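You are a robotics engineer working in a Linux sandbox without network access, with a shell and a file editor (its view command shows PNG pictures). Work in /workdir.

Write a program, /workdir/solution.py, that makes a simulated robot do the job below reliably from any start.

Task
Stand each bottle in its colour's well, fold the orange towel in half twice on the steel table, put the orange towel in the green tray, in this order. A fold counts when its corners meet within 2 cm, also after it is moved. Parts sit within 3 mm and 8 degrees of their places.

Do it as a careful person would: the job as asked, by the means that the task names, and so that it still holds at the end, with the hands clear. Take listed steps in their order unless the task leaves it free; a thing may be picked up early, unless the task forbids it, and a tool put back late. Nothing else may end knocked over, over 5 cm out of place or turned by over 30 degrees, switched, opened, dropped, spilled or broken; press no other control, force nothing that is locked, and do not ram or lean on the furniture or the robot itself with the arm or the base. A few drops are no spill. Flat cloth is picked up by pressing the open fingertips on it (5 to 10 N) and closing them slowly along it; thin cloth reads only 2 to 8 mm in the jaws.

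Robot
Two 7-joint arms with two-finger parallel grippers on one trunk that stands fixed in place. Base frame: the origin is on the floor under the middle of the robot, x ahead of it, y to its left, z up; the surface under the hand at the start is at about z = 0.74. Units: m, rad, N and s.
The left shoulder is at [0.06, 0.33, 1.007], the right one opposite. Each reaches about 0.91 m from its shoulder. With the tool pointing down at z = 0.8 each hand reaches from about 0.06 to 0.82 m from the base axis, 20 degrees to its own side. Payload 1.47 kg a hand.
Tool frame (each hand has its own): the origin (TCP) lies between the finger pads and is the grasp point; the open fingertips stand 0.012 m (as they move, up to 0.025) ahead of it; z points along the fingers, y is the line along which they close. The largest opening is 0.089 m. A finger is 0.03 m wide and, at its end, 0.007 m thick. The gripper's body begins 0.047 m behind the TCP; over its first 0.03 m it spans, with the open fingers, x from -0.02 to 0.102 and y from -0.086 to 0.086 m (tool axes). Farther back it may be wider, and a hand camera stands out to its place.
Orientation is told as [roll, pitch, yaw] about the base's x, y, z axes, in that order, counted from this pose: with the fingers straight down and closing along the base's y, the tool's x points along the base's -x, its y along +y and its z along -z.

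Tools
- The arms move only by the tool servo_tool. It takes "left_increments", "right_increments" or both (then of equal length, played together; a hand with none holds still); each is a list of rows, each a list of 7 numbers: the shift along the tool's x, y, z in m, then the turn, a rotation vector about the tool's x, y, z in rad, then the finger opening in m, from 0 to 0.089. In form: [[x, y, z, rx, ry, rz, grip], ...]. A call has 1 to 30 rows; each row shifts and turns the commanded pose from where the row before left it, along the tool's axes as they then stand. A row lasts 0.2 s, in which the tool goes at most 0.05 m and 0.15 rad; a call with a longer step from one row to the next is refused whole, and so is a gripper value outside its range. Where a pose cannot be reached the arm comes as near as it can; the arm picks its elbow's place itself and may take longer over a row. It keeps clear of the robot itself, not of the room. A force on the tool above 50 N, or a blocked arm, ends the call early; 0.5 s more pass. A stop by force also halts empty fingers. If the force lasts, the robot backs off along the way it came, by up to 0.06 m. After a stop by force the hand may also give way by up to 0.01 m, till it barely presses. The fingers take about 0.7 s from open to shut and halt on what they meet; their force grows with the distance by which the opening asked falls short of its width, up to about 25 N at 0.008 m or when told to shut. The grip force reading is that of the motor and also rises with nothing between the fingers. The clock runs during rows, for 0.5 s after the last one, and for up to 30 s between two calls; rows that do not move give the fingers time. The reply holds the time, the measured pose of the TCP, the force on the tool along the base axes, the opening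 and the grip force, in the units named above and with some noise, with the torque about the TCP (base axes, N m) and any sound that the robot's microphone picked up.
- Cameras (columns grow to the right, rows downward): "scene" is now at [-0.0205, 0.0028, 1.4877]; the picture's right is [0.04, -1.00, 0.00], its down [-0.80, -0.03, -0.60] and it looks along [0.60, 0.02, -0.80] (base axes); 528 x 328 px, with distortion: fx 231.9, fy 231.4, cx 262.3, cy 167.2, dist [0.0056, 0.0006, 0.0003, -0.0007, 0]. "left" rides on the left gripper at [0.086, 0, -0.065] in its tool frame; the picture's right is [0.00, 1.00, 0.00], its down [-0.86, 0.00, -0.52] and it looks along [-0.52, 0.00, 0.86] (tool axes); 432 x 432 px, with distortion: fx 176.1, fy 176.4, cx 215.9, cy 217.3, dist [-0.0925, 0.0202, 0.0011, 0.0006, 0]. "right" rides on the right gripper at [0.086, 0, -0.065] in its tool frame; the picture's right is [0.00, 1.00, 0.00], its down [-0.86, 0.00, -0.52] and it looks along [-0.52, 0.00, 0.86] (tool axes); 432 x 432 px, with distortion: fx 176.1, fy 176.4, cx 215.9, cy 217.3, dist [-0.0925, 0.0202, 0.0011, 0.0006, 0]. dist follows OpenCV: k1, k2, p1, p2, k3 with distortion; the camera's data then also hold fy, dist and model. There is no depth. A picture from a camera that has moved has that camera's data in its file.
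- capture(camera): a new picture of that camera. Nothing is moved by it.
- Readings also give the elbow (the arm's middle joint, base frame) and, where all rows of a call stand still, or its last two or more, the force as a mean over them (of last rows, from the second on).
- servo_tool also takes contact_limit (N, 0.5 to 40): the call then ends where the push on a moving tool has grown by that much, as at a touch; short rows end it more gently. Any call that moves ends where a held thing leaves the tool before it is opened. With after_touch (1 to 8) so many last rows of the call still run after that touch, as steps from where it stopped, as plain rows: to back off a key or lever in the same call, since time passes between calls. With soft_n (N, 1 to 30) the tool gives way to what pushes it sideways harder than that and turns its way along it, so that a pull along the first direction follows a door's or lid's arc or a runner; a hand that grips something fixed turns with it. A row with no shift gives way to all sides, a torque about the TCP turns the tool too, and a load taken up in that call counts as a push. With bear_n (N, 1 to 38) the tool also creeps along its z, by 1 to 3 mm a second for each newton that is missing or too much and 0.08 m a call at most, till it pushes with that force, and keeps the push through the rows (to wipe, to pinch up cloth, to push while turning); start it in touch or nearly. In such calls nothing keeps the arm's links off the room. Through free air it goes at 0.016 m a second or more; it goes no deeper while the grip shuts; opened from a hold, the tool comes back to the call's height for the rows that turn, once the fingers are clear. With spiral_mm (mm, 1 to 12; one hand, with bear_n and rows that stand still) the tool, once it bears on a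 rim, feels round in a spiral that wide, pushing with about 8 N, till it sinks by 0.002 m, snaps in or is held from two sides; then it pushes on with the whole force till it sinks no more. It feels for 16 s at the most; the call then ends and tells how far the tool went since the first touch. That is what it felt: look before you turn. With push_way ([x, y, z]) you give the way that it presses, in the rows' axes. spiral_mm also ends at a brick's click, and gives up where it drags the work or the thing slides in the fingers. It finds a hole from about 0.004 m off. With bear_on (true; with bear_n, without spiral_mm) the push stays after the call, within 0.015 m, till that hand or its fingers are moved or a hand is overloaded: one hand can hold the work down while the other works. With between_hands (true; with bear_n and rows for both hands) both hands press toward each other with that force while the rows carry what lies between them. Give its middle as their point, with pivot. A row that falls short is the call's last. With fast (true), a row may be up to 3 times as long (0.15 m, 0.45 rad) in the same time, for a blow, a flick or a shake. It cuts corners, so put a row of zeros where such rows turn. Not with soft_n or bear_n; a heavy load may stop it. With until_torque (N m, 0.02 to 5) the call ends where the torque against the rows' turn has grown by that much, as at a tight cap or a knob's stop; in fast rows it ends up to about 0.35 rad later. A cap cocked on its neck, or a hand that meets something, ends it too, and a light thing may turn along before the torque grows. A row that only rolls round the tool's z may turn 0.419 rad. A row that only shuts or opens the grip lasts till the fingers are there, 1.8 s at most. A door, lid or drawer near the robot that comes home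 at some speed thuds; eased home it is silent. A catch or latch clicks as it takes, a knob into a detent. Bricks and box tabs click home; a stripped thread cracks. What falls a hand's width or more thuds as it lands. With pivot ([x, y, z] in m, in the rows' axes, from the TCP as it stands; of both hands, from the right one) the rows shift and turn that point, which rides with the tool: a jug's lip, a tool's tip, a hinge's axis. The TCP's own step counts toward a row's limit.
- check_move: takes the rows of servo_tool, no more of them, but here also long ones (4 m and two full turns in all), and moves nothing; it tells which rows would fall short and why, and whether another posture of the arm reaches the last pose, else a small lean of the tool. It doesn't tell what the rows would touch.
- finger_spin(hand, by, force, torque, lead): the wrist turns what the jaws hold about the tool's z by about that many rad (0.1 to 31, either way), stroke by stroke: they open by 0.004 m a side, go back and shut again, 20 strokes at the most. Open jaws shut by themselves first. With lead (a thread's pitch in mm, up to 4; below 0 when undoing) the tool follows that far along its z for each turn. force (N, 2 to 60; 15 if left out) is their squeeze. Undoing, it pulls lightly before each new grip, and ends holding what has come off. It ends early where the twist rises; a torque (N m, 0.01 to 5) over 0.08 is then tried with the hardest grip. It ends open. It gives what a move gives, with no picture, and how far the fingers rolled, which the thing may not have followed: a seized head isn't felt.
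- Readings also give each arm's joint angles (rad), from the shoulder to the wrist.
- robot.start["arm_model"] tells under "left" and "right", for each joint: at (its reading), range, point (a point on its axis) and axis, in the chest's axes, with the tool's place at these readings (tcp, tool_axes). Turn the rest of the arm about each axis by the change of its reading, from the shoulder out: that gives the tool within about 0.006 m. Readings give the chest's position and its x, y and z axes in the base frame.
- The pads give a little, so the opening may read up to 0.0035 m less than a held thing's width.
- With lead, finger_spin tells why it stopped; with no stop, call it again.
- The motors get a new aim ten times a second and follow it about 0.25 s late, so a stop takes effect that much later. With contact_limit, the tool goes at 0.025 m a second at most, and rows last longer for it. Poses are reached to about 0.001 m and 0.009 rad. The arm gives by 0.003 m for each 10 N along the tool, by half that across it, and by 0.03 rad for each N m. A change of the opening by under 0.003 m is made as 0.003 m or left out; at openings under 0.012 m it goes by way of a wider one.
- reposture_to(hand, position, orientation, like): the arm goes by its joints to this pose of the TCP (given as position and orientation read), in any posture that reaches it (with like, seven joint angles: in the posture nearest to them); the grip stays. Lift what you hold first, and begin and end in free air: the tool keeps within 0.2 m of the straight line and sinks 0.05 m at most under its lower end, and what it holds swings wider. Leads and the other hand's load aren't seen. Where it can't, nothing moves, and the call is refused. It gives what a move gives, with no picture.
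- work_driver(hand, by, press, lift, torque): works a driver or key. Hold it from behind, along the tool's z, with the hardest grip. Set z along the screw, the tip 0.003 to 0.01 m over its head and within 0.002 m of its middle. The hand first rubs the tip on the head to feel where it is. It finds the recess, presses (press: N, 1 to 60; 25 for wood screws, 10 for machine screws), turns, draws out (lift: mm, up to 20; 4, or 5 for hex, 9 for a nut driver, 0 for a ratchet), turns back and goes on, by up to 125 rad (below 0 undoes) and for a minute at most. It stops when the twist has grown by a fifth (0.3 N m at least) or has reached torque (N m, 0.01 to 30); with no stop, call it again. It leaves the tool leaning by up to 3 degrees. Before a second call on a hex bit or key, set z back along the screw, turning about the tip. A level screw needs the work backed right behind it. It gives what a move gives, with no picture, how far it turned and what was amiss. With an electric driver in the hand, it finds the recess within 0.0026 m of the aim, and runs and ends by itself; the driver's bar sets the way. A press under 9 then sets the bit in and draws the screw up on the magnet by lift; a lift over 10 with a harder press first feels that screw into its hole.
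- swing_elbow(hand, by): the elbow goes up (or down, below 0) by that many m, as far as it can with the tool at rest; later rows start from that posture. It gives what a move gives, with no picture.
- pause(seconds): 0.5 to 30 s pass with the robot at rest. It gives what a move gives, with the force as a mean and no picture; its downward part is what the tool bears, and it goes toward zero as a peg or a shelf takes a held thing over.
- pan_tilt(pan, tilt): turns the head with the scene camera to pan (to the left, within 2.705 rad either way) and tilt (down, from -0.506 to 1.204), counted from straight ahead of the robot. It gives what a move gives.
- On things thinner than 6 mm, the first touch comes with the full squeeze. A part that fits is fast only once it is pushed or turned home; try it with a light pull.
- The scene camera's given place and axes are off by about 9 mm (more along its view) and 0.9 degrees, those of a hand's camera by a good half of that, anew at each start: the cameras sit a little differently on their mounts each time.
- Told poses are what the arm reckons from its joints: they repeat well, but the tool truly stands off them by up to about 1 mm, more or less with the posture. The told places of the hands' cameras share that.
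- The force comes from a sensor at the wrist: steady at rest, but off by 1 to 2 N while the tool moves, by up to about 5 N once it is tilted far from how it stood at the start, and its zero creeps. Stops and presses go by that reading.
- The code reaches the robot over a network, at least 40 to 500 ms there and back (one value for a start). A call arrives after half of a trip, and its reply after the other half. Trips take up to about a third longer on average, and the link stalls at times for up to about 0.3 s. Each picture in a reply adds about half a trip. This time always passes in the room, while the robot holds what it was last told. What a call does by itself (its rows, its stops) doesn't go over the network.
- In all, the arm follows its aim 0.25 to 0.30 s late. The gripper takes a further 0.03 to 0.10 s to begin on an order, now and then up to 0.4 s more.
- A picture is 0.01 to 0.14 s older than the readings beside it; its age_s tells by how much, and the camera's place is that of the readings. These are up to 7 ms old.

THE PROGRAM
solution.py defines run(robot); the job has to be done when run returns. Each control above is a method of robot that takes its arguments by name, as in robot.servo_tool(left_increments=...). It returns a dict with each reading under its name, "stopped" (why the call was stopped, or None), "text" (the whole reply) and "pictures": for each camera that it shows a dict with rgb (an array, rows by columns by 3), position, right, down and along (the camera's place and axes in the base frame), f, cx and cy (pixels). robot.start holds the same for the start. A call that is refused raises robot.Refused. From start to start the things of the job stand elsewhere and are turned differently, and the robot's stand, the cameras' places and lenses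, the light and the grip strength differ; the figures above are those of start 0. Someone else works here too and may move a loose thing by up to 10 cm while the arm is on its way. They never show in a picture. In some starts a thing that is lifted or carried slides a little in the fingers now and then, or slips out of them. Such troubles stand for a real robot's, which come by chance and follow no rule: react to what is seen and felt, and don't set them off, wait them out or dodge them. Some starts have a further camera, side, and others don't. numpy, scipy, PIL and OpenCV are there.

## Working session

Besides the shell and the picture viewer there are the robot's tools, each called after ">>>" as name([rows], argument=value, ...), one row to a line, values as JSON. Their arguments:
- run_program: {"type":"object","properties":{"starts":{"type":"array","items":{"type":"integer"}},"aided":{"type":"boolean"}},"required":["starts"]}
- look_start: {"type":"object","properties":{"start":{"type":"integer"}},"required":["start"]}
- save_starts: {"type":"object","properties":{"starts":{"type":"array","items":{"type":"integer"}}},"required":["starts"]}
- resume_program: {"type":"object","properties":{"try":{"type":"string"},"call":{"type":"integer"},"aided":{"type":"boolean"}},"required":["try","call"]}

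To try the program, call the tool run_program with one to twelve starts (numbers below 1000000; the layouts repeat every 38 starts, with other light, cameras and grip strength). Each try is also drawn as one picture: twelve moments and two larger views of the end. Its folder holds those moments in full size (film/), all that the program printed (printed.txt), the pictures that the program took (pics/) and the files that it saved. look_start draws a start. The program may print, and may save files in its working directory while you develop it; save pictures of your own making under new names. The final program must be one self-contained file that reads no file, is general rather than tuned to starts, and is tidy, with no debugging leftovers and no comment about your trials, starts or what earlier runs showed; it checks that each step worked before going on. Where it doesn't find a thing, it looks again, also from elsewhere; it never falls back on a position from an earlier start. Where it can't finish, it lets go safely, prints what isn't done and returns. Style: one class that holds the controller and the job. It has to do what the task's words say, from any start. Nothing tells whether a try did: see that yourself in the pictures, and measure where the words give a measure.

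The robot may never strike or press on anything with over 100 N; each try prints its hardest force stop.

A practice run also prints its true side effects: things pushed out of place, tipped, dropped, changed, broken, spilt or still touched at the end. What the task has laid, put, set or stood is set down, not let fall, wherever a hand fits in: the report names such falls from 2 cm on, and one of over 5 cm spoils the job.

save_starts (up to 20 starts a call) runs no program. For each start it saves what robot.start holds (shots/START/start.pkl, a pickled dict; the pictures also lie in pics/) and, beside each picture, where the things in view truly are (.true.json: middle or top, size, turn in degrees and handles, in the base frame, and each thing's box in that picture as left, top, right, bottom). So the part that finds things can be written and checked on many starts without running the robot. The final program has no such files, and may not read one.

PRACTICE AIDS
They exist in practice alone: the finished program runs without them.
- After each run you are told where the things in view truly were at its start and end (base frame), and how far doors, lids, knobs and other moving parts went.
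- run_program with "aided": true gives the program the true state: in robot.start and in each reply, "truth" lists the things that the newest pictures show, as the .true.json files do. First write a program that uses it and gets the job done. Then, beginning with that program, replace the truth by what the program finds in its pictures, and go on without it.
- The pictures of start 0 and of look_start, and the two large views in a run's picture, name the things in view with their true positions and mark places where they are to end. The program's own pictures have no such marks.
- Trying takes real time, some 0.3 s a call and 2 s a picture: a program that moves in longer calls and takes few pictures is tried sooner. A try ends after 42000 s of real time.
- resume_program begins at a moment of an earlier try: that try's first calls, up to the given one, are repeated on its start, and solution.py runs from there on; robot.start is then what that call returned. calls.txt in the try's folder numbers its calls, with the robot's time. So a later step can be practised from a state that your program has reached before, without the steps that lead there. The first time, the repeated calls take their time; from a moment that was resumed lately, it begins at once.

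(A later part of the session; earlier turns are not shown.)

```bash
cd /workdir; cat src/f_*.py; cat dev/wrap.py dev/exp33.py
```

```text
    # ------------------------------------------------------------ finding the bottles

    def table_spots(self, step):
        """Places on the table, apart from the rack and what stands behind it."""
        offsets = grid(np.arange(0.01 - TABLE_FRONT, 0.25, step), np.arange(-TABLE_SIDE, TABLE_SIDE, step)).reshape(-1, 2)
        offsets = offsets[(offsets[:, 0] < -0.04) | (abs(offsets[:, 1]) > 0.2)]
        return np.c_[self.rack[:2] + offsets, np.full(len(offsets), TABLE)]

    def survey_bottles(self, thorough=False):
        """Look from more and more places until all bottles outside the wells are found; if thorough, from all."""
        x, y = self.rack[:2]
        rounds = ([("left", x - 0.20, y + 0.22, 0.7), ("left", 0.36, y + 0.40, 0.0),
                   ("left", x - 0.25, y + 0.55, -0.7), ("left", x - 0.05, y + 0.47, 0.0, 0.1)],
                  [("left", x - 0.30, y + 0.05, 0.0), ("left", x - 0.16, y + 0.15, -0.6, 0.2),
                   ("left", x - 0.30, y + 0.25, -1.2)],
                  [("right", x - 0.30, y - 0.10, 0.3), ("right", x - 0.30, y - 0.40, 0.0),
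                   ("right", x - 0.16, y - 0.25, 0.0, 0.1)])
        self.bottles = {k: self.bottles[k] for k in self.seated}
        spots, views = self.table_spots(0.004), []
        for places in rounds:
            self.park(other(places[0][0]))
            views += [self.look_from(*place) for place in places]
            if places is rounds[-1]:
                top = grid(np.arange(-0.032, 0.033, 0.004), np.arange(-0.2, 0.2, 0.004), [0.0]).reshape(-1, 3)
                spots = np.vstack([spots, self.rack[:3] + top])
            elif thorough:
                continue
            for k in sorted(set(range(7)) - set(self.bottles), key=lambda k: k == WHITE):
                free = spots
                for foot, _ in self.bottles.values():
                    free = free[np.hypot(*(free - foot).T[:2]) > 0.02]
                found = find_bottle(views, k, free)
                if found[0] < 0.75:
                    found = max(found, find_bottle(views, k, free, lying=True), key=lambda each: each[0])
                if found[0] > 0.45:
                    self.bottles[k] = found[1:]
            if len(self.bottles) == 7:
                break

    def empty_wells(self):
        """The wells in which no bottle is seen to stand, from any of three sides."""
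        empty = set(range(7))
        self.park("left")
        for side in (0.0, -0.12, 0.12):
            view = self.look_from("right", self.rack[0] - 0.3, self.rack[1] + side, lean=LOOK_DOWN + 0.2, z=0.96)
            empty = {k for k in empty if k not in self.seated or not shows_seated(view, k, self.well_floor(k))}
            if not empty & self.seated:
                break
        return empty

    # ------------------------------------------------------------ choosing a grasp

    def obstacles(self, without):
        points = [bottle_surface(k, *self.bottles[k]) for k in self.bottles if k != without]
        corners = self.tray.centre + grid([-0.5, 0.5], [-0.5, 0.5]).reshape(-1, 2)[[0, 1, 3, 2, 0]] @ (
            self.tray.size[:, None] * [self.tray.u, self.tray.v])
        rim = [np.linspace(at(a, TRAY_RIM), at(b, TRAY_RIM), 20) for a, b in zip(corners, corners[1:])]
        return np.vstack(points + rim)

    def awkwardness(self, hand, pose, width, obstacles):
        """What speaks against a hand pose: little room to the things round it, or a wrist turned far."""
        place, axes = pose
        boxes = hand_boxes(width)
        room = box_distance(((obstacles - place) @ axes)[:, None], boxes[:, 0], boxes[:, 1]).min()
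        corners = place + box_corners(boxes) @ axes.T - at(self.rack, TABLE)
        rack = box_distance(corners, np.array([-0.04, -0.2, -0.1]), np.array([0.035, 0.2, RACK_TOP - TABLE])).min()
        # The card behind the rack is a tent whose front leans back.
        card = np.minimum(corners[:, 0] - 0.02 - 0.36 * corners[:, 2], 0.36 - abs(corners[:, 1])).max()
        swing = abs(wrap(bearing(axes[:, 1]) + np.pi / 2 - bearing(place - SHOULDER[hand])))
        if room < 0.001 or rack < 0 or corners[:, 2].min() < 0 or swing > 2.5:
            return np.inf
        return 2 * ramp(room, 0.012, 0.001) ** 2 + 60 * max(card, 0) + 0.1 * swing

    def best_stance(self, hand, poses, width, obstacles):
        """The least awkward of these poses that the arm reaches, also raised: (cost, pose), or (inf, None)."""
        costs = [self.awkwardness(hand, pose, width, obstacles) for pose in poses]
        for i in np.argsort(costs):
            place, axes = poses[i]
            if costs[i] < np.inf and self.reaches(hand, poses[i], (place + UP * (CARRY - TABLE), axes)):
                return costs[i], poses[i]
        return np.inf, None

    def stance_at(self, hand, k, foot, lean, depth=0.015, offset=None):
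        """The best way for a leaning hand to be at bottle k standing on `foot`.

        The TCP is `depth` below the bottle's top, or the bottle is in the hand with its foot at `offset`.
        """
        lowest = tip_reach(2 * RADIUS[k]) * np.cos(lean) + 0.016 * abs(np.sin(lean))
        height = max(HEIGHT[k] - depth, WELL_DEPTH + 0.003 + lowest)
        turns = [tool(head, lean) for head in np.radians(np.arange(0, 360, 15))]
        poses = [(foot + UP * height if offset is None else foot - axes @ offset, axes) for axes in turns]
        return self.best_stance(hand, poses, 2 * RADIUS[k] + 0.012, self.obstacles(k))

    def well_floor(self, k):
        return wells_of(self.rack)[k] - UP * WELL_DEPTH

    def ways_into_well(self, k):
        """Each hand and grip that can stand bottle k in its well, the best first: (cost, hand, grip)."""
        ways = [(self.stance_at(hand, k, self.well_floor(k), *grip)[0] + 1.2 * grip[0] + 0.8 * (grip[1] < 0.01), hand, grip)
                for hand in HANDS for grip in GRIPS]
        return sorted(way for way in ways if way[0] < np.inf)

    def direct_plan(self, k, foot, ways):
        """One hand takes bottle k from `foot` to its well: (cost, hand, grasp, None)."""
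        best = (np.inf,)
        for at_well, hand, grip in ways:
            if at_well < best[0]:
                cost, grasp = self.stance_at(hand, k, foot, *grip)
                if cost + at_well < best[0]:
                    best = cost + at_well, hand, grasp, None
        return best

    def shuts_out_neighbour(self, k):
        """Whether bottle k, once in its well, would leave no room to bring in a shorter neighbour."""
        before = self.bottles[k]
        self.bottles[k] = self.well_floor(k), UP
        shut = any(not self.ways_into_well(j) for j in {k - 1, k + 1} & set(range(7)) - self.seated if HEIGHT[j] < HEIGHT[k])
        self.bottles[k] = before
        return shut

    def free_spots(self, k, hand, room=0.045):
        """Bare places on the table where bottle k can be put down for a while, the handiest for this hand first."""
        spots = self.table_spots(0.02)
        offsets = spots - self.rack[:3]
        free = (offsets[:, 0] > 0.04 - TABLE_FRONT) & (offsets[:, 0] < -0.1) & (abs(offsets[:, 1]) < TABLE_SIDE - 0.08)
        for patch in (self.towel, self.tray):
            free &= (abs((spots - patch.centre) @ np.array([patch.u, patch.v]).T) - patch.size / 2).max(1) > 0.035
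        spots = spots[free & (KDTree(self.obstacles(k)[:, :2]).query(spots[:, :2])[0] > room)]
        return spots[np.argsort(np.linalg.norm(spots - SHOULDER[hand] - 0.4 * AHEAD, axis=1))]

    def staging_plan(self, k, ways):
        """Stand bottle k where it is easier to take to its well: (cost, hand, grasp, new foot and axis)."""
        foot, axis = self.bottles[k]
        handy = SHOULDER[ways[0][1]] + 0.4 * AHEAD
        spots = self.free_spots(k, ways[0][1])
        spots = spots[np.linalg.norm(spots - foot, axis=1) > 0.05 * axis[2]]
        best = (np.inf,)
        for hand in HANDS:
            if axis[2] > 0.7:
                grasps = [self.stance_at(hand, k, foot, lean) for lean in (0.0, 0.3, 0.6, -0.3)]
            else:
                grasps = [self.best_stance(hand, self.lying_grasps(k, side, lean), 2 * RADIUS[k] + 0.016, self.obstacles(k))
                          for side, lean in ((1, -0.5), (-1, 1.0), (1, -0.3), (-1, 0.9))]
            near = spots[np.linalg.norm(spots - SHOULDER[hand], axis=1) < 0.74]
            for order, (cost, grasp) in enumerate(grasps):
                if cost + 0.3 * order >= best[0]:
                    continue
                offset, upright = (foot - grasp[0]) @ grasp[1], axis @ grasp[1]
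                for spot in near[:90:6]:
                    there = self.stance_at(hand, k, spot, np.arctan2(upright[0], -upright[2]), offset=offset)[0]
                    if there < 1 and self.direct_plan(k, spot, ways)[0] < np.inf:
                        total = cost + there + 0.3 * order + np.linalg.norm(spot - handy)
                        best = min(best, (total, hand, grasp, (spot, UP)), key=lambda plan: plan[0])
                        break
        return best

    def turning_plan(self, k):
        """Lay lying bottle k down crosswise in the clear, to be stood up from there: (cost, hand, grasp, new foot and axis)."""
        obstacles, width = self.obstacles(k), 2 * RADIUS[k] + 0.016
        plans = [(np.inf,)]
        for hand in HANDS:
            poses = [pose for side in (1, -1) for lean in (0.0, 0.35, -0.35, 0.6, -0.6)
                     for pose in self.lying_grasps(k, side, lean, (0.5 * HEIGHT[k], 0.02, HEIGHT[k] - 0.015))]
            cost, grasp = self.best_stance(hand, poses, width, obstacles)
            spots = self.free_spots(k, "left", 0.085)[:60:4] if grasp else []
            for spot, axis in product(spots, (LEFT, -LEFT)):
                target = spot + UP * RADIUS[k] - axis * HEIGHT[k] / 2, axis
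                if self.best_stance(hand, [moved_along(grasp, self.bottles[k], target)], width, obstacles)[0] < 1:
                    plans.append((cost + 2, hand, grasp, target))
                    break
        return min(plans, key=lambda plan: plan[0])

    def lying_grasps(self, k, side, lean, depths=(0.022, 0.03)):
        """Grasps across lying bottle k, with the camera toward its cap (side 1) or toward its foot (side -1)."""
        foot, axis = self.bottles[k]
        lowest = tip_reach(2 * RADIUS[k]) * np.cos(lean) + 0.0165 * abs(np.sin(lean))
        height = foot[2] - RADIUS[k] + lowest + 0.004
        return [(at(foot + axis * (HEIGHT[k] - depth), height), tool(bearing(side * axis), lean)) for depth in depths]

    def next_plan(self, tries):
        """Short bottles go first, as their neighbours in the rack would be in the way later: (k, plan)."""
        best = np.inf, None, None
        for rank, k in enumerate(sorted(set(self.bottles) - self.seated, key=lambda k: HEIGHT[k])):
            extra = 0.7 * rank + 0.5 * max(tries[k] - 2, 0)
            ways = self.ways_into_well(k) if tries[k] < 8 and extra < best[0] else []
            if not ways:
                continue
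            standing = self.bottles[k][1][2] > 0.7
            plan = self.direct_plan(k, self.bottles[k][0], ways) if standing else (np.inf,)
            cost = plan[0] - ways[0][0]
            if cost > 1.5:
                staging = self.staging_plan(k, ways)
                if not standing and (staging[0] == np.inf or tries[k] % 4 == 3):
                    staging = min(self.turning_plan(k), (staging[0] + 9, *staging[1:]), key=lambda each: each[0])
                if staging[0] + 1.0 + tries[k] < cost or cost == np.inf:
                    plan, cost = staging, staging[0]
            if cost + extra < best[0]:
                best = min(best, (cost + extra + 20 * self.shuts_out_neighbour(k), k, plan), key=lambda each: each[0])
        return best[1:]

    # ------------------------------------------------------------ handling a bottle

    def holds(self, hand, k):
        return abs(self.state[hand + "_width"] - 2 * RADIUS[k] + 0.001) < 0.004

    def bottle_under(self, hand, k):
        """Measure bottle k again from close above; returns whether it is still there."""
        foot, axis = self.bottles[k]
        view = self.look(hand)
        if axis[2] > 0.7:
            score, foot = fit_standing(view, k, foot)
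        else:
            spots = foot + axis * 0.013 + grid(*[np.arange(-0.012, 0.0121, 0.003)] * 2, [-RADIUS[k]]).reshape(-1, 3)
            if k == WHITE:
                spots = spots + axis * (HEIGHT[k] - 0.019)
            score, foot, axis = find_bottle([view], k, spots, lying=True, least_weight=0.01)
        if score < 0.45 or axis @ self.bottles[k][1] < 0.95:
            return False
        self.bottles[k] = foot, axis
        return True

    def take_bottle(self, hand, k, grasp):
        """Grasp and lift bottle k; returns its foot and axis in the tool's axes, or None."""
        foot, axis = self.bottles[k]
        standing = axis[2] > 0.7
        width = 2 * RADIUS[k] + (0.012 if standing else 0.016)

        def pose(z=None):
            """The grasp, moved along with the latest measure of the bottle."""
            place, axes = moved_along(grasp, (foot, axis), self.bottles[k])
            return place if z is None else at(place, z), axes

        self.park(other(hand))
        self.travel(hand, grasp)
        for z, opening in ((CARRY + 0.035, OPEN), (grasp[0][2] + 0.042, width))[:1 + standing]:
            if not (self.go(hand, pose(z), width=opening, speed=0.025, rest=1) and self.bottle_under(hand, k)):
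                return None
        if not standing and not self.go(hand, pose(grasp[0][2] + 0.06), width=width, speed=0.025):
            return None
        if self.move(hand, pose(grasp[0][2] + 0.035), pose(), speed=0.005, contact_limit=3):
            return None
        self.play({hand: still(2 * RADIUS[k] + 0.004, 2) + still(2 * RADIUS[k] - 0.002, 2) + still(0.0, 2)})
        if not self.holds(hand, k):
            self.fingers([hand], width + 0.006)
            return None
        (foot, axis), (place, axes) = self.bottles[k], self.pose(hand)
        self.move(hand, (place + UP * 0.01, axes), (place + UP * (CARRY - TABLE), axes), speed=0.025)
        return ((foot - place) @ axes * [1, 0, 1], axis @ axes) if self.holds(hand, k) else None

    def carry_bottle(self, hand, k, held, foot, axis=UP):
        """Bring the held bottle over `foot`, upright or lying along `axis`; returns the hand's axes there, or None."""
        (offset, upright), (place, axes) = held, self.pose(hand)
        if axis[2] > 0.7:
            pose = self.stance_at(hand, k, foot, np.arctan2(upright[0], -upright[2]), offset=offset)[1]
        else:
            pose = moved_along((place, axes), (place + axes @ offset, axes @ upright), (foot, axis))
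        if pose is None:
            return None
        goal = pose[0] + UP * (CARRY + 0.01 + RADIUS[k] * (1 - axis[2]) - foot[2]), pose[1]
        self.move(hand, (self.lane(place), axes), (self.lane(goal[0]), goal[1]), speed=0.025, spin=0.12)
        if self.holds(hand, k):
            self.travel(hand, goal)
        return goal[1] if self.holds(hand, k) and self.go(hand, goal, speed=0.025) and self.holds(hand, k) else None

    def let_go_bottle(self, hand, k):
        self.play({hand: still(2 * RADIUS[k] + 0.002, 2) + still(2 * RADIUS[k] + 0.012, 2)})
        place, axes = self.pose(hand)
        self.move(hand, (place + UP * 0.045, axes), (at(place, CARRY + 0.05), axes), speed=0.02)

    def set_down(self, hand, k, held, foot, axis=UP):
        """Set the held bottle down on the table."""
        axes = self.carry_bottle(hand, k, held, foot, axis)
        if axes is None:
            return False
        place = foot - axes @ held[0]
        self.move(hand, (place + UP * 0.035, axes), speed=0.025)
        self.move(hand, (place - UP * 0.015, axes), speed=0.003, contact_limit=2.5)
        if not self.holds(hand, k):
            return False
        self.let_go_bottle(hand, k)
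        self.bottles[k] = foot, axis
        return True

    def seat_bottle(self, hand, k, held):
        """Lower the held bottle into its well, feeling for the well if it meets the rim."""
        axes = self.carry_bottle(hand, k, held, self.well_floor(k))
        if axes is None:
            return False
        well, down = wells_of(self.rack)[k], (-UP @ axes).tolist()

        def sunk():
            place, turned = self.pose(hand)
            return RACK_TOP - (place + turned @ held[0])[2]

        self.move(hand, (well + UP * 0.03 - axes @ held[0], axes), speed=0.02, rest=1)
        self.move(hand, (well - UP * (WELL_DEPTH + 0.008) - axes @ held[0], axes), speed=0.004, contact_limit=3)
        if self.holds(hand, k) and sunk() < 0.006:
            self.fingers([hand], 0.0, bear_n=6, spiral_mm=5, push_way=down)
        if self.holds(hand, k):
            self.fingers([hand], 0.0, rest=5, bear_n=6, push_way=down)
        if not self.holds(hand, k) or sunk() < 0.014:
            return False
        self.let_go_bottle(hand, k)
        self.bottles[k] = self.well_floor(k), UP
        self.seated.add(k)
        return True

    def put_aside(self, hand, k, held):
        """Stand a bottle that is still in the hand on a free spot; returns whether it stands there."""
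        self.rise(hand, CARRY + 0.07, speed=0.025)
        for spot in self.free_spots(k, hand)[:60:4]:
            if not self.holds(hand, k):
                return False
            if self.set_down(hand, k, held, spot):
                return True
        raise RuntimeError(f"there is no room to put the {NAMES[k]} bottle down")

    def move_bottle(self, k, hand, grasp, target):
        """Take bottle k to its well, or to `target`; returns whether it is known where the bottle is afterwards."""
        held = self.take_bottle(hand, k, grasp)
        if held is None:
            return False
        placed = self.seat_bottle(hand, k, held) if target is None else self.set_down(hand, k, held, *target)
        return placed or (self.holds(hand, k) and self.put_aside(hand, k, held))

    def rack_the_bottles(self):
        tries = [0] * 7
        for attempt in range(3):
            self.survey_bottles(thorough=attempt > 0)
            k, plan = self.next_plan(tries)
            while plan:
                tries[k] += 1
                if not self.move_bottle(k, *plan[1:]):
                    self.park(plan[1])
                    self.survey_bottles(thorough=tries[k] > 2)
                k, plan = self.next_plan(tries)
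            empty = self.empty_wells()
            if not empty:
                return
            self.seated -= empty
        raise RuntimeError("these bottles are not in their wells: " + ", ".join(NAMES[k] for k in sorted(empty)))



# ---- development wrapper
import pickle, sys, time, traceback
np.set_printoptions(precision=4,suppress=True,linewidth=250)
LOG=open('log.txt','w'); T0=time.time()
def print(*a): LOG.write('## '+' '.join(map(str,a)).replace('\n',' ')+'\n'); LOG.flush()
class Spy:
    def __init__(s,r): s.r=r; s.start=r.start; s.Refused=r.Refused; s.n=0; s.shots=[]; s.job=None; s.truth={}
    def __getattr__(s,name):
        def call(**k):
            s.n+=1; f=sys._getframe(1); st=[]
            while f:
                if f.f_code.co_name not in('play','follow','move','go','reposture','fingers','look','call','work','run','<module>','<dictcomp>','<listcomp>','lead') and 'self' in f.f_locals and isinstance(f.f_locals['self'],Job): st.append(f.f_code.co_name)
                f=f.f_back
            d=getattr(s.r,name)(**k); w='<'.join(st[:2])
            if name=='capture':
                c=k['camera']; j=s.job
                s.shots.append((c,d['pictures'][c],{k:v for k,v in j.state.items() if k not in('pictures','text')},d.get('truth'),dict(n=s.n,where=st,mount=j.mounts[c],rack=j.rack,bottles=dict(j.bottles),locals={k:v for k,v in {**sys._getframe(3).f_locals,**sys._getframe(2).f_locals}.items() if k in('k','held','well','place','foot') and not callable(v)})))
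                LOG.write('%d pic%d %s %s\n'%(s.n,len(s.shots)-1,c,w))
            else:
                for h in [h for h in HANDS if h+'_increments' in k or k.get('hand')==h]:
                    LOG.write('%d %.0f %s %s %s p%s F%s M%s w%.4f g%.0f q%s %s %s\n'%(s.n,d['clock'],w,h[0],{a:b for a,b in k.items() if a in('contact_limit','bear_n','spiral_mm','soft_n')} or (name[:3] if name!='servo_tool' else ''),d[h+'_position'],d[h+'_ft_force'],d[h+'_moment'],d[h+'_width'],d[h+'_gripper_force'],np.round(d[h+'_joint angles'],1).tolist(),(d['stopped'] or '')[:90],d['text'][-260:].replace('\n',' ') if 'spiral_mm' in k else ''))
            for t in d.get('truth') or []:
                if 'towel' in t['name']: v=np.array(t['own_corners'])
                elif 'bottle' in t['name'] or t['name'] in('green tray','leaflet'): v=np.r_[t['centre'],t.get('tilt',0)/1000]
                else: continue
                o=s.truth.get(t['name'])
                if o is None or abs(o-v).max()>.0015 and (name=='capture' or 'bottle' in t['name'] and any(x in w for x in('seat','let_go','stand'))):
                    s.truth[t['name']]=v; LOG.write('   T %s %s%s\n'%(t['name'].split()[0 if 'bottle' in t['name'] else -1],str(v.round(3).tolist()).replace(' ',''),' dmax %d'%(1000*np.linalg.norm(v[:,None]-v[None],axis=2).max()) if v.ndim>1 else ''))
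            LOG.flush(); return d
        return call
def _trace(owner,name,show):
    old=owner[name] if isinstance(owner,dict) else getattr(owner,name)
    def new(*a,**k):
        r=old(*a,**k); print(name,show(a,r)); return r
    if isinstance(owner,dict): owner[name]=new
    else: setattr(owner,name,new)
_trace(globals(),'shows_seated',lambda a,r:(a[1],bool(r)))
_trace(globals(),'fit_standing',lambda a,r:r)
_trace(globals(),'towel_end',lambda a,r:r)
_trace(globals(),'outline',lambda a,r:(a[1],r and (r.centre,round(bearing(r.u),3),r.size,round(r.fill,3),r.whole)))
_trace(Job,'move_bottle',lambda a,r:(NAMES[a[1]],a[2],a[4],r))
_trace(Job,'lifts_whole',lambda a,r:r)
_trace(Job,'edge_pinch',lambda a,r:('inner',a[2],'w',a[0].state['right_width']))
_trace(Job,'calibrate_cameras',lambda a,r:(a[0].rack,a[0].mounts))
def run(robot):
    spy=Spy(robot); job=spy.job=Job(spy)
    try: job.work()
    except Exception: print('EXC',traceback.format_exc())
    print('wall',round(time.time()-T0)); pickle.dump(spy.shots,open('shots.pkl','wb'))

def sides_(C): return ((np.linalg.norm((C-np.roll(C,-1,0))[:,:2],axis=1)-np.tile(TOWEL,2))*1000).round().astype(int).tolist()
_ft=Job.find_towel
def find_towel(self,*a):
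    r=_ft(self,*a); T=[t for t in self.robot.shots[-1][3] or [] if 'towel' in t['name']]
    print('RES towel pic',len(self.robot.shots)-1,self.towel.size,round(self.towel.fill,3),sides_(self.towel.corners),sides_(np.array(T[0]['own_corners'])) if T else ''); return r
Job.find_towel=find_towel
_trace(Job,'tug',lambda a,r:('RES',bool(r)))
_dt=Job.drag_towel
def drag_towel(self,hand,point,shift,*a,**k):
    _dt(self,hand,point,shift,*a,**k); print('RES drag',hand,((point-self.rack[:3])[:2]*1000).round().astype(int),(shift[:2]*1000).round().astype(int))
Job.drag_towel=drag_towel
Job.press=float(np.random.default_rng().choice([0,12,12])); print('RES press',Job.press)
```

```bash
cd /workdir; cat dev/tugs.py; for d in runs/034_start*; do echo == $d; python3 dev/tugs.py $d | cut -c1-420 | head -14; done
```

```text
import sys,re,numpy as np
for d in sys.argv[1:]:
    print('==',d[-3:],int(d.split('start')[1])%38,end=' '); cur=None
    for l in open(d+'/log.txt'):
        if 'RES press' in l: print(l.split()[-1])
        m=re.search(r'(\w+)<(\w+) ([lr]) .*p\[([^]]*)\] F\[([^]]*)\].* w([\d.]+) g(\d+)',l)
        if m and m.group(2)=='tug':
            p,F=[np.array(eval(m.group(i))) for i in(4,5)]
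            if m.group(1)=='squeeze': cur=[]; p0=p
            if m.group(1)=='shift': cur.append((np.linalg.norm(F[:2]),F,p,m.group(6),m.group(7),'passed' in l or 'blocked' in l))
        if l.startswith('## tug '):
            i=int(np.argmax([c[0] for c in cur])); print('  y%.3f'%p0[1],cur[i][1].round(),'%d/%d'%(i,len(cur)),'g',cur[i][4],[round(c[0]) for c in cur[-4:]],'dx%d'%(1000*(p0[0]-cur[-1][2][0])),l.split()[-1],'STOP'*any(c[5] for c in cur))
== runs/034_start544
== 544 12 12.0
  y0.084 [21. -2. 11.] 21/22 g 18 [10, 13, 17, 21] dx71 False) 
  y0.085 [ 3.  0. 12.] 17/19 g 18 [2, 2, 3, 2] dx71 False) 
  y0.084 [ 8. -0. 12.] 15/21 g 18 [7, 7, 7, 7] dx74 False) 
  y0.085 [ 8.  0. 12.] 11/20 g 18 [7, 7, 7, 7] dx71 False) 
  y0.085 [ 8.  1. 12.] 15/20 g 18 [7, 7, 7, 7] dx71 False) 
== runs/034_start556
== 556 24 12.0
  y0.185 [37. -3. 12.] 12/14 g 28 [34, 35, 37, 4] dx40 True) 
== runs/034_start559
== 559 27 12.0
  y0.105 [ 40. -13.  12.] 26/28 g 28 [41, 42, 42, 9] dx36 True) STOP
== runs/034_start582
== 582 12 12.0
  y0.078 [23. -3. 11.] 7/10 g 22 [19, 23, 22, 3] dx33 True) 
== runs/034_start594
== 594 24 0.0
  y0.188 [ 33.  -3. -10.] 18/26 g 21 [30, 29, 27, 25] dx75 False) 
  y0.187 [ 32.  -3. -11.] 20/26 g 20 [31, 28, 29, 26] dx76 False) 
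  y0.188 [ 33.  -3. -12.] 20/26 g 22 [28, 28, 29, 28] dx75 False) 
  y0.187 [ 30.  -3. -11.] 19/25 g 20 [29, 29, 30, 27] dx73 False) 
  y0.188 [ 29.  -3. -11.] 18/24 g 21 [25, 25, 24, 23] dx73 False) 
== runs/034_start597
== 597 27 12.0
  y0.099 [ 41. -11.  12.] 29/30 g 28 [40, 42, 42, 43] dx36 False) 
  y0.103 [ 42. -10.  11.] 24/26 g 28 [42, 42, 43, 9] dx43 False) STOP
  y0.102 [ 42. -10.  11.] 29/30 g 28 [40, 40, 42, 43] dx54 False) 
  y0.102 [ 32. -10.  11.] 12/14 g 28 [26, 32, 34, 4] dx44 True) 
== runs/034_start620
== 620 12 12.0
  y0.084 [23. -2. 12.] 11/13 g 22 [17, 22, 23, 3] dx44 False) 
  y0.084 [ 2.  0. 12.] 18/20 g 23 [2, 2, 3, 2] dx74 False) 
  y0.085 [ 7.  1. 12.] 10/20 g 22 [7, 7, 7, 7] dx72 False) 
  y0.085 [ 8.  1. 12.] 15/20 g 23 [7, 7, 7, 7] dx71 False) 
  y0.084 [ 8.  1. 12.] 11/21 g 22 [7, 7, 7, 7] dx74 False) 
== runs/034_start632
== 632 24 12.0
  y0.165 [41.  6. 11.] 17/19 g 28 [40, 41, 41, 6] dx21 True) STOP
== runs/034_start635
== 635 27 0.0
  y0.107 [ 35. -12. -11.] 17/29 g 28 [26, 32, 35, 0] dx82 False) 
  y0.107 [ 34. -14. -12.] 12/22 g 28 [34, 16, 20, 0] dx67 False) 
  y0.108 [ 36. -12. -14.] 19/30 g 28 [35, 34, 22, 27] dx70 False) 
  y0.107 [1. 0. 0.] 5/21 g 23 [0, 0, 0, 0] dx73 False) 
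  y0.106 [ 34. -12. -11.] 15/18 g 28 [32, 36, 36, 0] dx56 False) 
== runs/034_start670
== 670 24 12.0
  y0.183 [43. -2. 12.] 17/19 g 28 [42, 42, 43, 4] dx44 True) 
== runs/034_start673
== 673 27 0.0
  y0.112 [ 34. -15. -12.] 17/24 g 28 [25, 31, 34, 0] dx70 False) 
  y0.113 [ 41. -17. -16.] 28/30 g 28 [45, 45, 45, 45] dx38 False) 
  y0.112 [ 34. -13. -14.] 26/30 g 28 [37, 35, 28, 34] dx73 False) 
  y0.113 [ 36. -14. -16.] 26/30 g 28 [39, 36, 33, 31] dx71 False) 
  y0.113 [ 35. -12. -14.] 28/30 g 28 [35, 37, 37, 36] dx74 False) 
== runs/034_start708
== 708 24 12.0
  y0.181 [41. -2. 11.] 15/17 g 25 [39, 39, 41, 0] dx26 True) STOP
```

```bash
cd /workdir; grep -n "tug\|T towel" runs/034_start544/log.txt | cut -c1-170 | head -50; cat dev/lg.sh
```

```text
10:   T towel [[0.438,-0.285,0.741],[0.717,-0.31,0.741],[0.759,0.108,0.741],[0.483,0.125,0.741]] dmax 507
32:   T towel [[0.432,-0.277,0.741],[0.712,-0.296,0.741],[0.759,0.109,0.741],[0.487,0.126,0.741]] dmax 505
38:20 34 tug<free_towel l  p[0.7097, 0.0865, 0.8651] F[0.3, -0.1, 0.0] M[0.0, 0.04, 0.0] w0.0467 g0 q[0.4, 0.9, 0.0, 0.9, -0.0, 1.3, 0.4]  
39:21 35 pinch<tug l  p[0.7128, 0.0826, 0.777] F[0.8, -2.2, 12.0] M[0.74, 0.09, -0.01] w0.0474 g1 q[0.4, 1.0, 0.0, 1.0, -0.0, 1.1, 0.4]  
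40:22 37 pinch<tug l {'bear_n': 8} p[0.7125, 0.0831, 0.7772] F[0.8, -2.4, 8.7] M[0.57, 0.08, -0.01] w0.0474 g1 q[0.4, 1.0, 0.0, 1.0, -0.0, 1.1, 0.4]  
41:23 40 pinch<tug l {'bear_n': 8} p[0.7114, 0.0838, 0.7782] F[0.7, -1.4, 7.7] M[0.39, 0.05, -0.03] w0.0000 g16 q[0.4, 1.0, 0.0, 1.0, -0.0, 1.1, 0.4]  
42:24 42 squeeze<tug l  p[0.711, 0.0839, 0.7784] F[0.2, -0.1, 0.0] M[0.02, 0.04, 0.0] w0.0000 g18 q[0.4, 1.0, 0.0, 1.0, -0.0, 1.1, 0.4]  
43:25 45 squeeze<tug l  p[0.711, 0.084, 0.7784] F[0.2, 0.0, 0.0] M[-0.01, 0.04, 0.0] w0.0000 g18 q[0.4, 1.0, 0.0, 1.0, -0.0, 1.1, 0.4]  
44:26 47 squeeze<tug l  p[0.711, 0.084, 0.7784] F[0.1, 0.1, -0.1] M[-0.02, 0.02, -0.01] w0.0000 g18 q[0.4, 1.0, 0.0, 1.0, -0.0, 1.1, 0.4]  
45:27 48 shift<tug l {'bear_n': 12.0} p[0.7077, 0.0835, 0.766] F[0.5, 0.0, 4.0] M[0.06, 0.02, -0.01] w0.0000 g18 q[0.4, 1.0, 0.0, 1.0, -0.0, 1.1, 0.4]  
46:28 49 shift<tug l {'bear_n': 12.0} p[0.7073, 0.0837, 0.7662] F[1.2, 0.1, 10.7] M[0.06, 0.02, 0.0] w0.0000 g18 q[0.4, 1.0, 0.0, 1.1, -0.0, 1.0, 0.4]  
47:29 50 shift<tug l {'bear_n': 12.0} p[0.7048, 0.0836, 0.7662] F[4.8, -0.5, 11.1] M[0.01, -0.01, 0.0] w0.0000 g18 q[0.4, 1.0, 0.0, 1.1, -0.0, 1.0, 0.4]  
48:30 52 shift<tug l {'bear_n': 12.0} p[0.7023, 0.0835, 0.7661] F[7.0, -0.8, 11.1] M[-0.01, -0.02, -0.01] w0.0000 g18 q[0.4, 1.0, 0.0, 1.1, -0.0, 1.0, 0.4]  
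49:31 53 shift<tug l {'bear_n': 12.0} p[0.7003, 0.0837, 0.7662] F[10.4, -1.1, 11.1] M[-0.04, -0.09, 0.02] w0.0000 g18 q[0.4, 1.0, 0.0, 1.2, -0.0, 1.0, 0.4]  
50:32 54 shift<tug l {'bear_n': 12.0} p[0.6956, 0.0835, 0.766] F[7.9, -1.0, 12.6] M[0.06, -0.06, -0.01] w0.0000 g18 q[0.4, 1.0, 0.0, 1.2, -0.0, 1.0, 0.4]  
51:33 55 shift<tug l {'bear_n': 12.0} p[0.6918, 0.0838, 0.7659] F[8.2, -0.6, 11.9] M[0.01, -0.11, -0.02] w0.0000 g18 q[0.4, 0.9, 0.0, 1.2, -0.0, 1.0, 0.4]  
52:34 56 shift<tug l {'bear_n': 12.0} p[0.6885, 0.0837, 0.7661] F[10.2, -0.4, 11.9] M[0.06, -0.11, -0.03] w0.0000 g18 q[0.4, 0.9, 0.0, 1.2, -0.0, 0.9, 0.4]  
53:35 58 shift<tug l {'bear_n': 12.0} p[0.684, 0.0839, 0.7663] F[8.4, -0.4, 13.0] M[0.0, -0.05, -0.02] w0.0000 g18 q[0.4, 0.9, 0.0, 1.3, -0.0, 0.9, 0.4]  
54:36 59 shift<tug l {'bear_n': 12.0} p[0.6803, 0.0838, 0.766] F[9.0, 0.1, 11.3] M[0.01, -0.07, -0.02] w0.0000 g18 q[0.4, 0.9, 0.0, 1.3, -0.0, 0.9, 0.4]  
55:37 60 shift<tug l {'bear_n': 12.0} p[0.676, 0.0841, 0.766] F[7.5, 0.5, 13.6] M[0.05, 0.0, -0.01] w0.0000 g18 q[0.4, 0.9, 0.0, 1.3, -0.0, 0.9, 0.4]  
56:38 61 shift<tug l {'bear_n': 12.0} p[0.6721, 0.0837, 0.766] F[8.4, 0.3, 12.2] M[0.03, -0.09, -0.01] w0.0000 g18 q[0.4, 0.9, 0.0, 1.3, -0.0, 0.9, 0.4]  
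57:39 63 shift<tug l {'bear_n': 12.0} p[0.6681, 0.0837, 0.7658] F[9.1, -0.8, 12.2] M[0.04, -0.1, -0.03] w0.0000 g18 q[0.4, 0.9, 0.0, 1.4, -0.0, 0.9, 0.4]  
58:40 64 shift<tug l {'bear_n': 12.0} p[0.6632, 0.0834, 0.7661] F[8.2, -0.5, 12.7] M[0.01, -0.02, -0.01] w0.0000 g18 q[0.4, 0.8, 0.0, 1.4, -0.0, 0.9, 0.4]  
59:41 65 shift<tug l {'bear_n': 12.0} p[0.6602, 0.0837, 0.7661] F[8.2, -0.4, 12.1] M[0.03, -0.06, -0.02] w0.0000 g18 q[0.4, 0.8, 0.0, 1.4, -0.0, 0.9, 0.4]  
60:42 66 shift<tug l {'bear_n': 12.0} p[0.6559, 0.0836, 0.7659] F[8.0, 0.3, 11.7] M[0.04, -0.09, -0.03] w0.0000 g18 q[0.4, 0.8, 0.0, 1.4, -0.0, 0.9, 0.4]  
61:43 68 shift<tug l {'bear_n': 12.0} p[0.6529, 0.0836, 0.7662] F[10.3, -1.0, 11.5] M[0.01, -0.1, 0.01] w0.0000 g17 q[0.4, 0.8, 0.0, 1.5, -0.0, 0.8, 0.4]  
62:44 69 shift<tug l {'bear_n': 12.0} p[0.6477, 0.0838, 0.7659] F[7.6, -0.4, 12.9] M[0.02, -0.05, -0.02] w0.0000 g18 q[0.4, 0.8, 0.0, 1.5, -0.0, 0.8, 0.4]  
63:45 70 shift<tug l {'bear_n': 12.0} p[0.6452, 0.0837, 0.7659] F[10.4, -0.4, 11.7] M[0.07, -0.09, -0.02] w0.0000 g18 q[0.4, 0.8, 0.0, 1.5, -0.0, 0.8, 0.4]  
64:46 71 shift<tug l {'bear_n': 12.0} p[0.6427, 0.0835, 0.7663] F[13.0, -0.9, 10.8] M[0.02, -0.13, -0.03] w0.0000 g18 q[0.4, 0.8, 0.0, 1.5, -0.0, 0.8, 0.4]  
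65:47 73 shift<tug l {'bear_n': 12.0} p[0.6408, 0.0839, 0.7663] F[16.5, -1.2, 11.4] M[0.04, -0.22, -0.06] w0.0000 g17 q[0.4, 0.8, 0.0, 1.5, -0.0, 0.8, 0.4]  
66:48 74 shift<tug l {'bear_n': 12.0} p[0.6393, 0.0838, 0.7663] F[20.9, -2.0, 11.0] M[0.0, -0.33, -0.06] w0.0000 g18 q[0.4, 0.8, 0.0, 1.6, -0.0, 0.8, 0.4]  
67:49 75 unpinch<tug l  p[0.6392, 0.0839, 0.7664] F[21.3, -3.3, 8.2] M[-0.03, -0.38, -0.05] w0.0000 g18 q[0.4, 0.8, 0.0, 1.6, -0.0, 0.8, 0.4]  
68:50 76 unpinch<tug l {'bear_n': 5} p[0.6375, 0.0843, 0.7665] F[21.5, -2.6, 4.1] M[-0.04, -0.44, -0.07] w0.0000 g18 q[0.4, 0.7, 0.0, 1.6, -0.0, 0.8, 0.4]  
69:51 79 unpinch<tug l {'bear_n': 5} p[0.6363, 0.083, 0.7579] F[19.8, -4.2, 3.5] M[-0.1, -0.27, -0.23] w0.0550 g0 q[0.4, 0.8, 0.0, 1.6, -0.0, 0.8, 0.4]  
71:## tug ('RES', False)
72:53 83 tug<free_towel l  p[0.7106, 0.0841, 0.864] F[0.2, 0.0, 0.0] M[0.01, 0.05, -0.01] w0.0464 g0 q[0.4, 1.0, 0.0, 0.9, -0.0, 1.3, 0.4]  
73:54 84 pinch<tug l  p[0.7084, 0.0853, 0.7806] F[-0.1, -0.5, 1.7] M[0.09, 0.03, 0.01] w0.0464 g0 q[0.4, 1.0, 0.0, 1.0, -0.0, 1.1, 0.4] stopped in row 5 (left hand): the 
74:55 86 pinch<tug l {'bear_n': 8} p[0.7096, 0.0837, 0.7777] F[-0.2, -2.0, 8.1] M[0.51, 0.06, 0.0] w0.0467 g1 q[0.4, 1.0, 0.0, 1.0, -0.0, 1.1, 0.4]  
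75:56 88 pinch<tug l {'bear_n': 8} p[0.7095, 0.0849, 0.7782] F[0.5, -1.5, 8.1] M[0.4, 0.07, -0.01] w0.0000 g18 q[0.4, 1.0, 0.0, 1.0, -0.0, 1.1, 0.4]  
76:57 90 squeeze<tug l  p[0.7084, 0.0849, 0.7777] F[0.3, 0.1, 0.0] M[-0.01, 0.04, 0.0] w0.0000 g18 q[0.4, 1.0, 0.0, 1.0, -0.0, 1.1, 0.4]  
77:58 92 squeeze<tug l  p[0.7092, 0.085, 0.7775] F[0.1, 0.0, 0.1] M[0.0, 0.02, 0.0] w0.0000 g18 q[0.4, 1.0, 0.0, 1.0, -0.0, 1.1, 0.4]  
78:59 94 squeeze<tug l  p[0.7092, 0.085, 0.7775] F[0.2, 0.0, 0.0] M[-0.01, 0.03, -0.01] w0.0000 g18 q[0.4, 1.0, 0.0, 1.0, -0.0, 1.1, 0.4]  
79:60 95 shift<tug l {'bear_n': 12.0} p[0.706, 0.0847, 0.7662] F[-0.6, 0.4, 4.4] M[0.01, 0.01, 0.0] w0.0000 g18 q[0.4, 1.0, 0.0, 1.0, -0.0, 1.1, 0.4]  
80:61 97 shift<tug l {'bear_n': 12.0} p[0.7043, 0.0848, 0.7658] F[0.5, 0.1, 11.3] M[0.05, 0.02, 0.01] w0.0000 g18 q[0.4, 1.0, 0.0, 1.1, -0.0, 1.0, 0.4]  
81:62 98 shift<tug l {'bear_n': 12.0} p[0.7015, 0.0847, 0.7658] F[2.1, 0.7, 11.9] M[0.05, -0.01, 0.0] w0.0000 g18 q[0.4, 1.0, 0.0, 1.1, -0.0, 1.0, 0.4]  
82:63 99 shift<tug l {'bear_n': 12.0} p[0.6979, 0.0849, 0.7659] F[2.5, 0.1, 11.8] M[0.03, 0.02, 0.0] w0.0000 g18 q[0.4, 1.0, 0.0, 1.1, -0.0, 1.0, 0.4]  
83:64 100 shift<tug l {'bear_n': 12.0} p[0.6935, 0.085, 0.7659] F[2.1, 0.2, 12.0] M[0.02, 0.02, 0.0] w0.0000 g18 q[0.4, 1.0, 0.0, 1.2, -0.0, 1.0, 0.4]  
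84:65 102 shift<tug l {'bear_n': 12.0} p[0.6897, 0.0851, 0.766] F[2.5, 0.2, 12.2] M[0.01, 0.03, -0.01] w0.0000 g18 q[0.4, 0.9, 0.0, 1.2, -0.0, 1.0, 0.4]  
85:66 103 shift<tug l {'bear_n': 12.0} p[0.6861, 0.0847, 0.7661] F[2.2, 0.5, 12.0] M[0.03, 0.01, 0.0] w0.0000 g18 q[0.4, 0.9, 0.0, 1.2, -0.0, 1.0, 0.4]  
86:67 104 shift<tug l {'bear_n': 12.0} p[0.6825, 0.0852, 0.7659] F[2.5, 0.1, 12.4] M[0.04, 0.01, -0.01] w0.0000 g18 q[0.4, 0.9, 0.0, 1.3, -0.0, 1.0, 0.4]  
# usage: lg.sh RUN_START pattern [n]  : short log lines
awk "/$2/{f=1} f" /workdir/runs/0${1%_*}_start${1#*_}/log.txt | sed -e 's/ M\[[^]]*\]//; s/ q\[[^]]*\]//; s/np.float64//g; s/array//g; s/<[a-z_]* / /; s/stopped in//; s/, /,/g' | cut -c1-${4:-170} | head -${3:-30}
```

```bash
cd /workdir; grep -n "tug\|T towel\|outline\|clear_the" runs/034_start632/log.txt | cut -c1-190 | head -50
```

```text
10:   T towel [[0.398,-0.191,0.741],[0.677,-0.205,0.741],[0.707,0.213,0.741],[0.429,0.23,0.741]] dmax 508
15:## outline ('tray', (array([ 0.6156, -0.4208,  0.74  ]), np.float64(0.005), array([0.2809, 0.2203]), np.float64(0.983), np.True_))
18:7 14 look_from<clear_the_rack r  p[0.3842, -0.0009, 1.0495] F[-2.0, -0.2, 0.1] M[0.01, -0.26, -0.02] w0.0889 g0 q[0.9, -0.3, 0.0, 2.2, -0.5, 0.9, 1.2]  
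19:8 pic2 right look_from<clear_the_rack
20:## outline ('towel', (array([0.5606, 0.0198, 0.74  ]), np.float64(-0.079), array([0.2771, 0.4169]), np.float64(0.994), np.True_))
21:## outline ('towel', (array([0.5517, 0.0186, 0.74  ]), np.float64(-0.079), array([0.2586, 0.3891]), np.float64(0.992), np.True_))
30:16 30 look_from<clear_the_rack r  p[0.3843, 0.0018, 1.0498] F[-1.8, -0.2, -0.1] M[0.02, -0.26, -0.02] w0.0889 g0 q[0.9, -0.3, 0.1, 2.2, -0.5, 0.9, 1.2]  
31:17 pic3 right look_from<clear_the_rack
32:   T towel [[0.391,-0.18,0.741],[0.67,-0.194,0.741],[0.708,0.214,0.742],[0.44,0.235,0.741]] dmax 505
33:## outline ('towel', (array([0.5566, 0.0275, 0.74  ]), np.float64(-0.107), array([0.2758, 0.4086]), np.float64(0.989), np.True_))
34:## outline ('towel', (array([0.5481, 0.0259, 0.74  ]), np.float64(-0.108), array([0.257 , 0.3812]), np.float64(0.989), np.True_))
38:20 40 tug<free_towel l  p[0.6543, 0.1636, 0.8649] F[0.0, -0.1, 0.2] M[0.01, 0.01, 0.01] w0.0469 g0 q[0.3, 0.6, 0.0, 1.5, -0.0, 1.0, 0.3]  
39:21 41 pinch<tug l  p[0.6546, 0.1648, 0.7668] F[0.0, 0.0, -0.1] M[0.0, 0.0, 0.01] w0.0469 g0 q[0.3, 0.7, 0.0, 1.6, -0.0, 0.8, 0.3]  
40:22 43 pinch<tug l {'bear_n': 8} p[0.6563, 0.1643, 0.7648] F[-1.1, 0.0, 7.9] M[0.04, 0.08, 0.02] w0.0473 g1 q[0.3, 0.7, 0.0, 1.6, -0.0, 0.8, 0.3]  
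41:23 50 pinch<tug l {'bear_n': 8} p[0.6572, 0.1653, 0.7663] F[0.2, 1.1, 8.9] M[0.02, 0.07, 0.01] w0.0035 g3 q[0.3, 0.7, 0.0, 1.6, -0.0, 0.8, 0.3]  
42:24 52 squeeze<tug l  p[0.6571, 0.1654, 0.7666] F[0.1, 0.5, -0.1] M[0.0, -0.02, 0.0] w0.0024 g28 q[0.3, 0.7, 0.0, 1.6, -0.0, 0.8, 0.3]  
43:25 54 shift<tug l {'bear_n': 12.0} p[0.6571, 0.1652, 0.7662] F[-2.0, 1.6, 13.2] M[0.05, 0.07, 0.01] w0.0024 g28 q[0.3, 0.7, 0.0, 1.6, -0.0, 0.8, 0.3]  
44:26 55 shift<tug l {'bear_n': 12.0} p[0.6555, 0.1653, 0.7661] F[3.2, 1.2, 10.7] M[0.02, 0.0, 0.04] w0.0024 g28 q[0.3, 0.7, 0.0, 1.6, -0.0, 0.8, 0.3]  
45:27 56 shift<tug l {'bear_n': 12.0} p[0.6537, 0.1666, 0.7663] F[7.7, 1.7, 10.8] M[0.02, -0.05, 0.08] w0.0024 g28 q[0.3, 0.7, 0.0, 1.6, -0.0, 0.8, 0.3]  
46:28 58 shift<tug l {'bear_n': 12.0} p[0.6517, 0.1682, 0.7664] F[11.1, 2.9, 10.2] M[0.05, -0.13, 0.09] w0.0024 g28 q[0.3, 0.7, 0.0, 1.6, -0.0, 0.8, 0.3]  
47:29 59 shift<tug l {'bear_n': 12.0} p[0.6503, 0.1691, 0.7664] F[13.5, 4.1, 11.5] M[0.06, -0.16, 0.1] w0.0024 g28 q[0.3, 0.7, 0.0, 1.6, -0.0, 0.8, 0.3]  
48:30 60 shift<tug l {'bear_n': 12.0} p[0.6487, 0.1702, 0.7664] F[17.8, 4.0, 11.3] M[0.05, -0.23, 0.14] w0.0024 g28 q[0.3, 0.7, 0.0, 1.7, -0.0, 0.8, 0.3]  
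49:31 62 shift<tug l {'bear_n': 12.0} p[0.6471, 0.1714, 0.7667] F[22.5, 4.5, 10.3] M[0.06, -0.35, 0.16] w0.0024 g28 q[0.3, 0.7, -0.0, 1.7, -0.0, 0.7, 0.3]  
50:32 63 shift<tug l {'bear_n': 12.0} p[0.6447, 0.1721, 0.7665] F[24.6, 5.2, 11.4] M[0.04, -0.35, 0.15] w0.0021 g28 q[0.3, 0.7, -0.0, 1.7, -0.0, 0.7, 0.3]  
51:33 65 shift<tug l {'bear_n': 12.0} p[0.6432, 0.1726, 0.7666] F[27.1, 5.7, 12.0] M[0.04, -0.38, 0.12] w0.0021 g28 q[0.3, 0.7, -0.0, 1.7, -0.0, 0.7, 0.3]  
52:34 66 shift<tug l {'bear_n': 12.0} p[0.641, 0.1733, 0.7667] F[32.0, 5.2, 9.9] M[0.05, -0.47, 0.15] w0.0024 g28 q[0.3, 0.7, -0.0, 1.7, -0.0, 0.7, 0.3]  
53:35 67 shift<tug l {'bear_n': 12.0} p[0.6398, 0.1735, 0.7667] F[33.1, 6.2, 11.6] M[0.05, -0.49, 0.13] w0.0024 g27 q[0.3, 0.7, -0.0, 1.7, -0.0, 0.7, 0.3]  
54:36 69 shift<tug l {'bear_n': 12.0} p[0.6386, 0.1741, 0.7671] F[36.7, 5.3, 9.9] M[0.02, -0.62, 0.15] w0.0024 g27 q[0.3, 0.6, -0.0, 1.8, -0.0, 0.7, 0.3]  
55:37 70 shift<tug l {'bear_n': 12.0} p[0.6376, 0.174, 0.7668] F[37.1, 6.0, 12.1] M[0.05, -0.54, 0.14] w0.0024 g28 q[0.3, 0.6, -0.0, 1.8, -0.0, 0.7, 0.3]  
56:38 72 shift<tug l {'bear_n': 12.0} p[0.6369, 0.1742, 0.7667] F[37.3, 6.0, 12.1] M[0.04, -0.61, 0.14] w0.0024 g28 q[0.3, 0.6, -0.0, 1.8, -0.0, 0.7, 0.3]  
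57:39 73 shift<tug l {'bear_n': 12.0} p[0.6355, 0.1743, 0.7669] F[38.8, 5.9, 11.8] M[0.01, -0.59, 0.15] w0.0024 g28 q[0.3, 0.6, -0.0, 1.8, -0.0, 0.7, 0.3]  
58:40 74 shift<tug l {'bear_n': 12.0} p[0.635, 0.1744, 0.7669] F[39.8, 5.7, 11.6] M[0.02, -0.64, 0.15] w0.0024 g28 q[0.3, 0.6, -0.0, 1.8, -0.0, 0.7, 0.3]  
59:41 76 shift<tug l {'bear_n': 12.0} p[0.6338, 0.1745, 0.7667] F[40.8, 5.8, 11.2] M[0.02, -0.63, 0.15] w0.0024 g28 q[0.3, 0.6, -0.0, 1.8, -0.0, 0.7, 0.3]  
60:42 77 shift<tug l {'bear_n': 12.0} p[0.6333, 0.1745, 0.7667] F[40.9, 5.9, 11.1] M[-0.02, -0.61, 0.15] w0.0024 g28 q[0.3, 0.6, -0.0, 1.8, -0.0, 0.6, 0.3]  
61:43 79 shift<tug l {'bear_n': 12.0} p[0.636, 0.1755, 0.7681] F[6.0, 0.9, -0.6] M[-0.05, -0.13, 0.02] w0.0024 g28 q[0.3, 0.6, -0.0, 1.8, -0.0, 0.6, 0.3] stopped in row 3 (left hand): the ar
62:44 80 unpinch<tug l  p[0.6359, 0.1762, 0.7698] F[7.1, 0.7, -1.3] M[-0.01, -0.13, 0.02] w0.0024 g28 q[0.3, 0.6, -0.0, 1.8, -0.0, 0.6, 0.3]  
63:45 81 unpinch<tug l {'bear_n': 5} p[0.6366, 0.1755, 0.7671] F[3.5, 1.5, 6.7] M[0.02, 0.07, 0.0] w0.0024 g28 q[0.3, 0.6, -0.0, 1.8, -0.0, 0.6, 0.3]  
64:46 85 unpinch<tug l {'bear_n': 5} p[0.6349, 0.1736, 0.7642] F[1.1, -0.2, 5.0] M[0.01, 0.03, 0.01] w0.0528 g1 q[0.3, 0.6, -0.0, 1.8, -0.0, 0.6, 0.3]  
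66:## tug ('RES', True)
72:   T towel [[0.402,-0.175,0.741],[0.682,-0.176,0.741],[0.708,0.199,0.752],[0.441,0.245,0.741]] dmax 485
73:## outline ('towel', (array([0.5605, 0.0362, 0.74  ]), np.float64(-0.089), array([0.2769, 0.4013]), np.float64(0.982), np.True_))
314:## outline ('tray', (array([ 0.6142, -0.4189,  0.74  ]), np.float64(0.005), array([0.2826, 0.2217]), np.float64(0.983), np.True_))
318:## outline ('towel', (array([0.559 , 0.0374, 0.74  ]), np.float64(-0.085), array([0.2779, 0.4022]), np.float64(0.981), np.True_))
330:   T towel [[0.413,-0.204,0.741],[0.692,-0.192,0.741],[0.707,0.201,0.753],[0.438,0.213,0.741]] dmax 500
331:## outline ('towel', (array([0.5643, 0.0126, 0.74  ]), np.float64(-0.058), array([0.2711, 0.4103]), np.float64(0.988), np.True_))
345:   T towel [[0.417,-0.179,0.741],[0.696,-0.166,0.741],[0.707,0.2,0.752],[0.446,0.242,0.741]] dmax 478
346:## outline ('towel', (array([0.5682, 0.0362, 0.74  ]), np.float64(-0.071), array([0.2699, 0.4069]), np.float64(0.981), np.True_))
358:   T towel [[0.428,-0.215,0.741],[0.702,-0.188,0.741],[0.702,0.204,0.754],[0.437,0.204,0.741]] dmax 500
359:## outline ('towel', (array([0.5703, 0.0085, 0.74  ]), np.float64(-0.021), array([0.2682, 0.4112]), np.float64(0.986), np.True_))
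373:   T towel [[0.428,-0.214,0.741],[0.702,-0.188,0.741],[0.698,0.201,0.756],[0.429,0.207,0.741]] dmax 495
```

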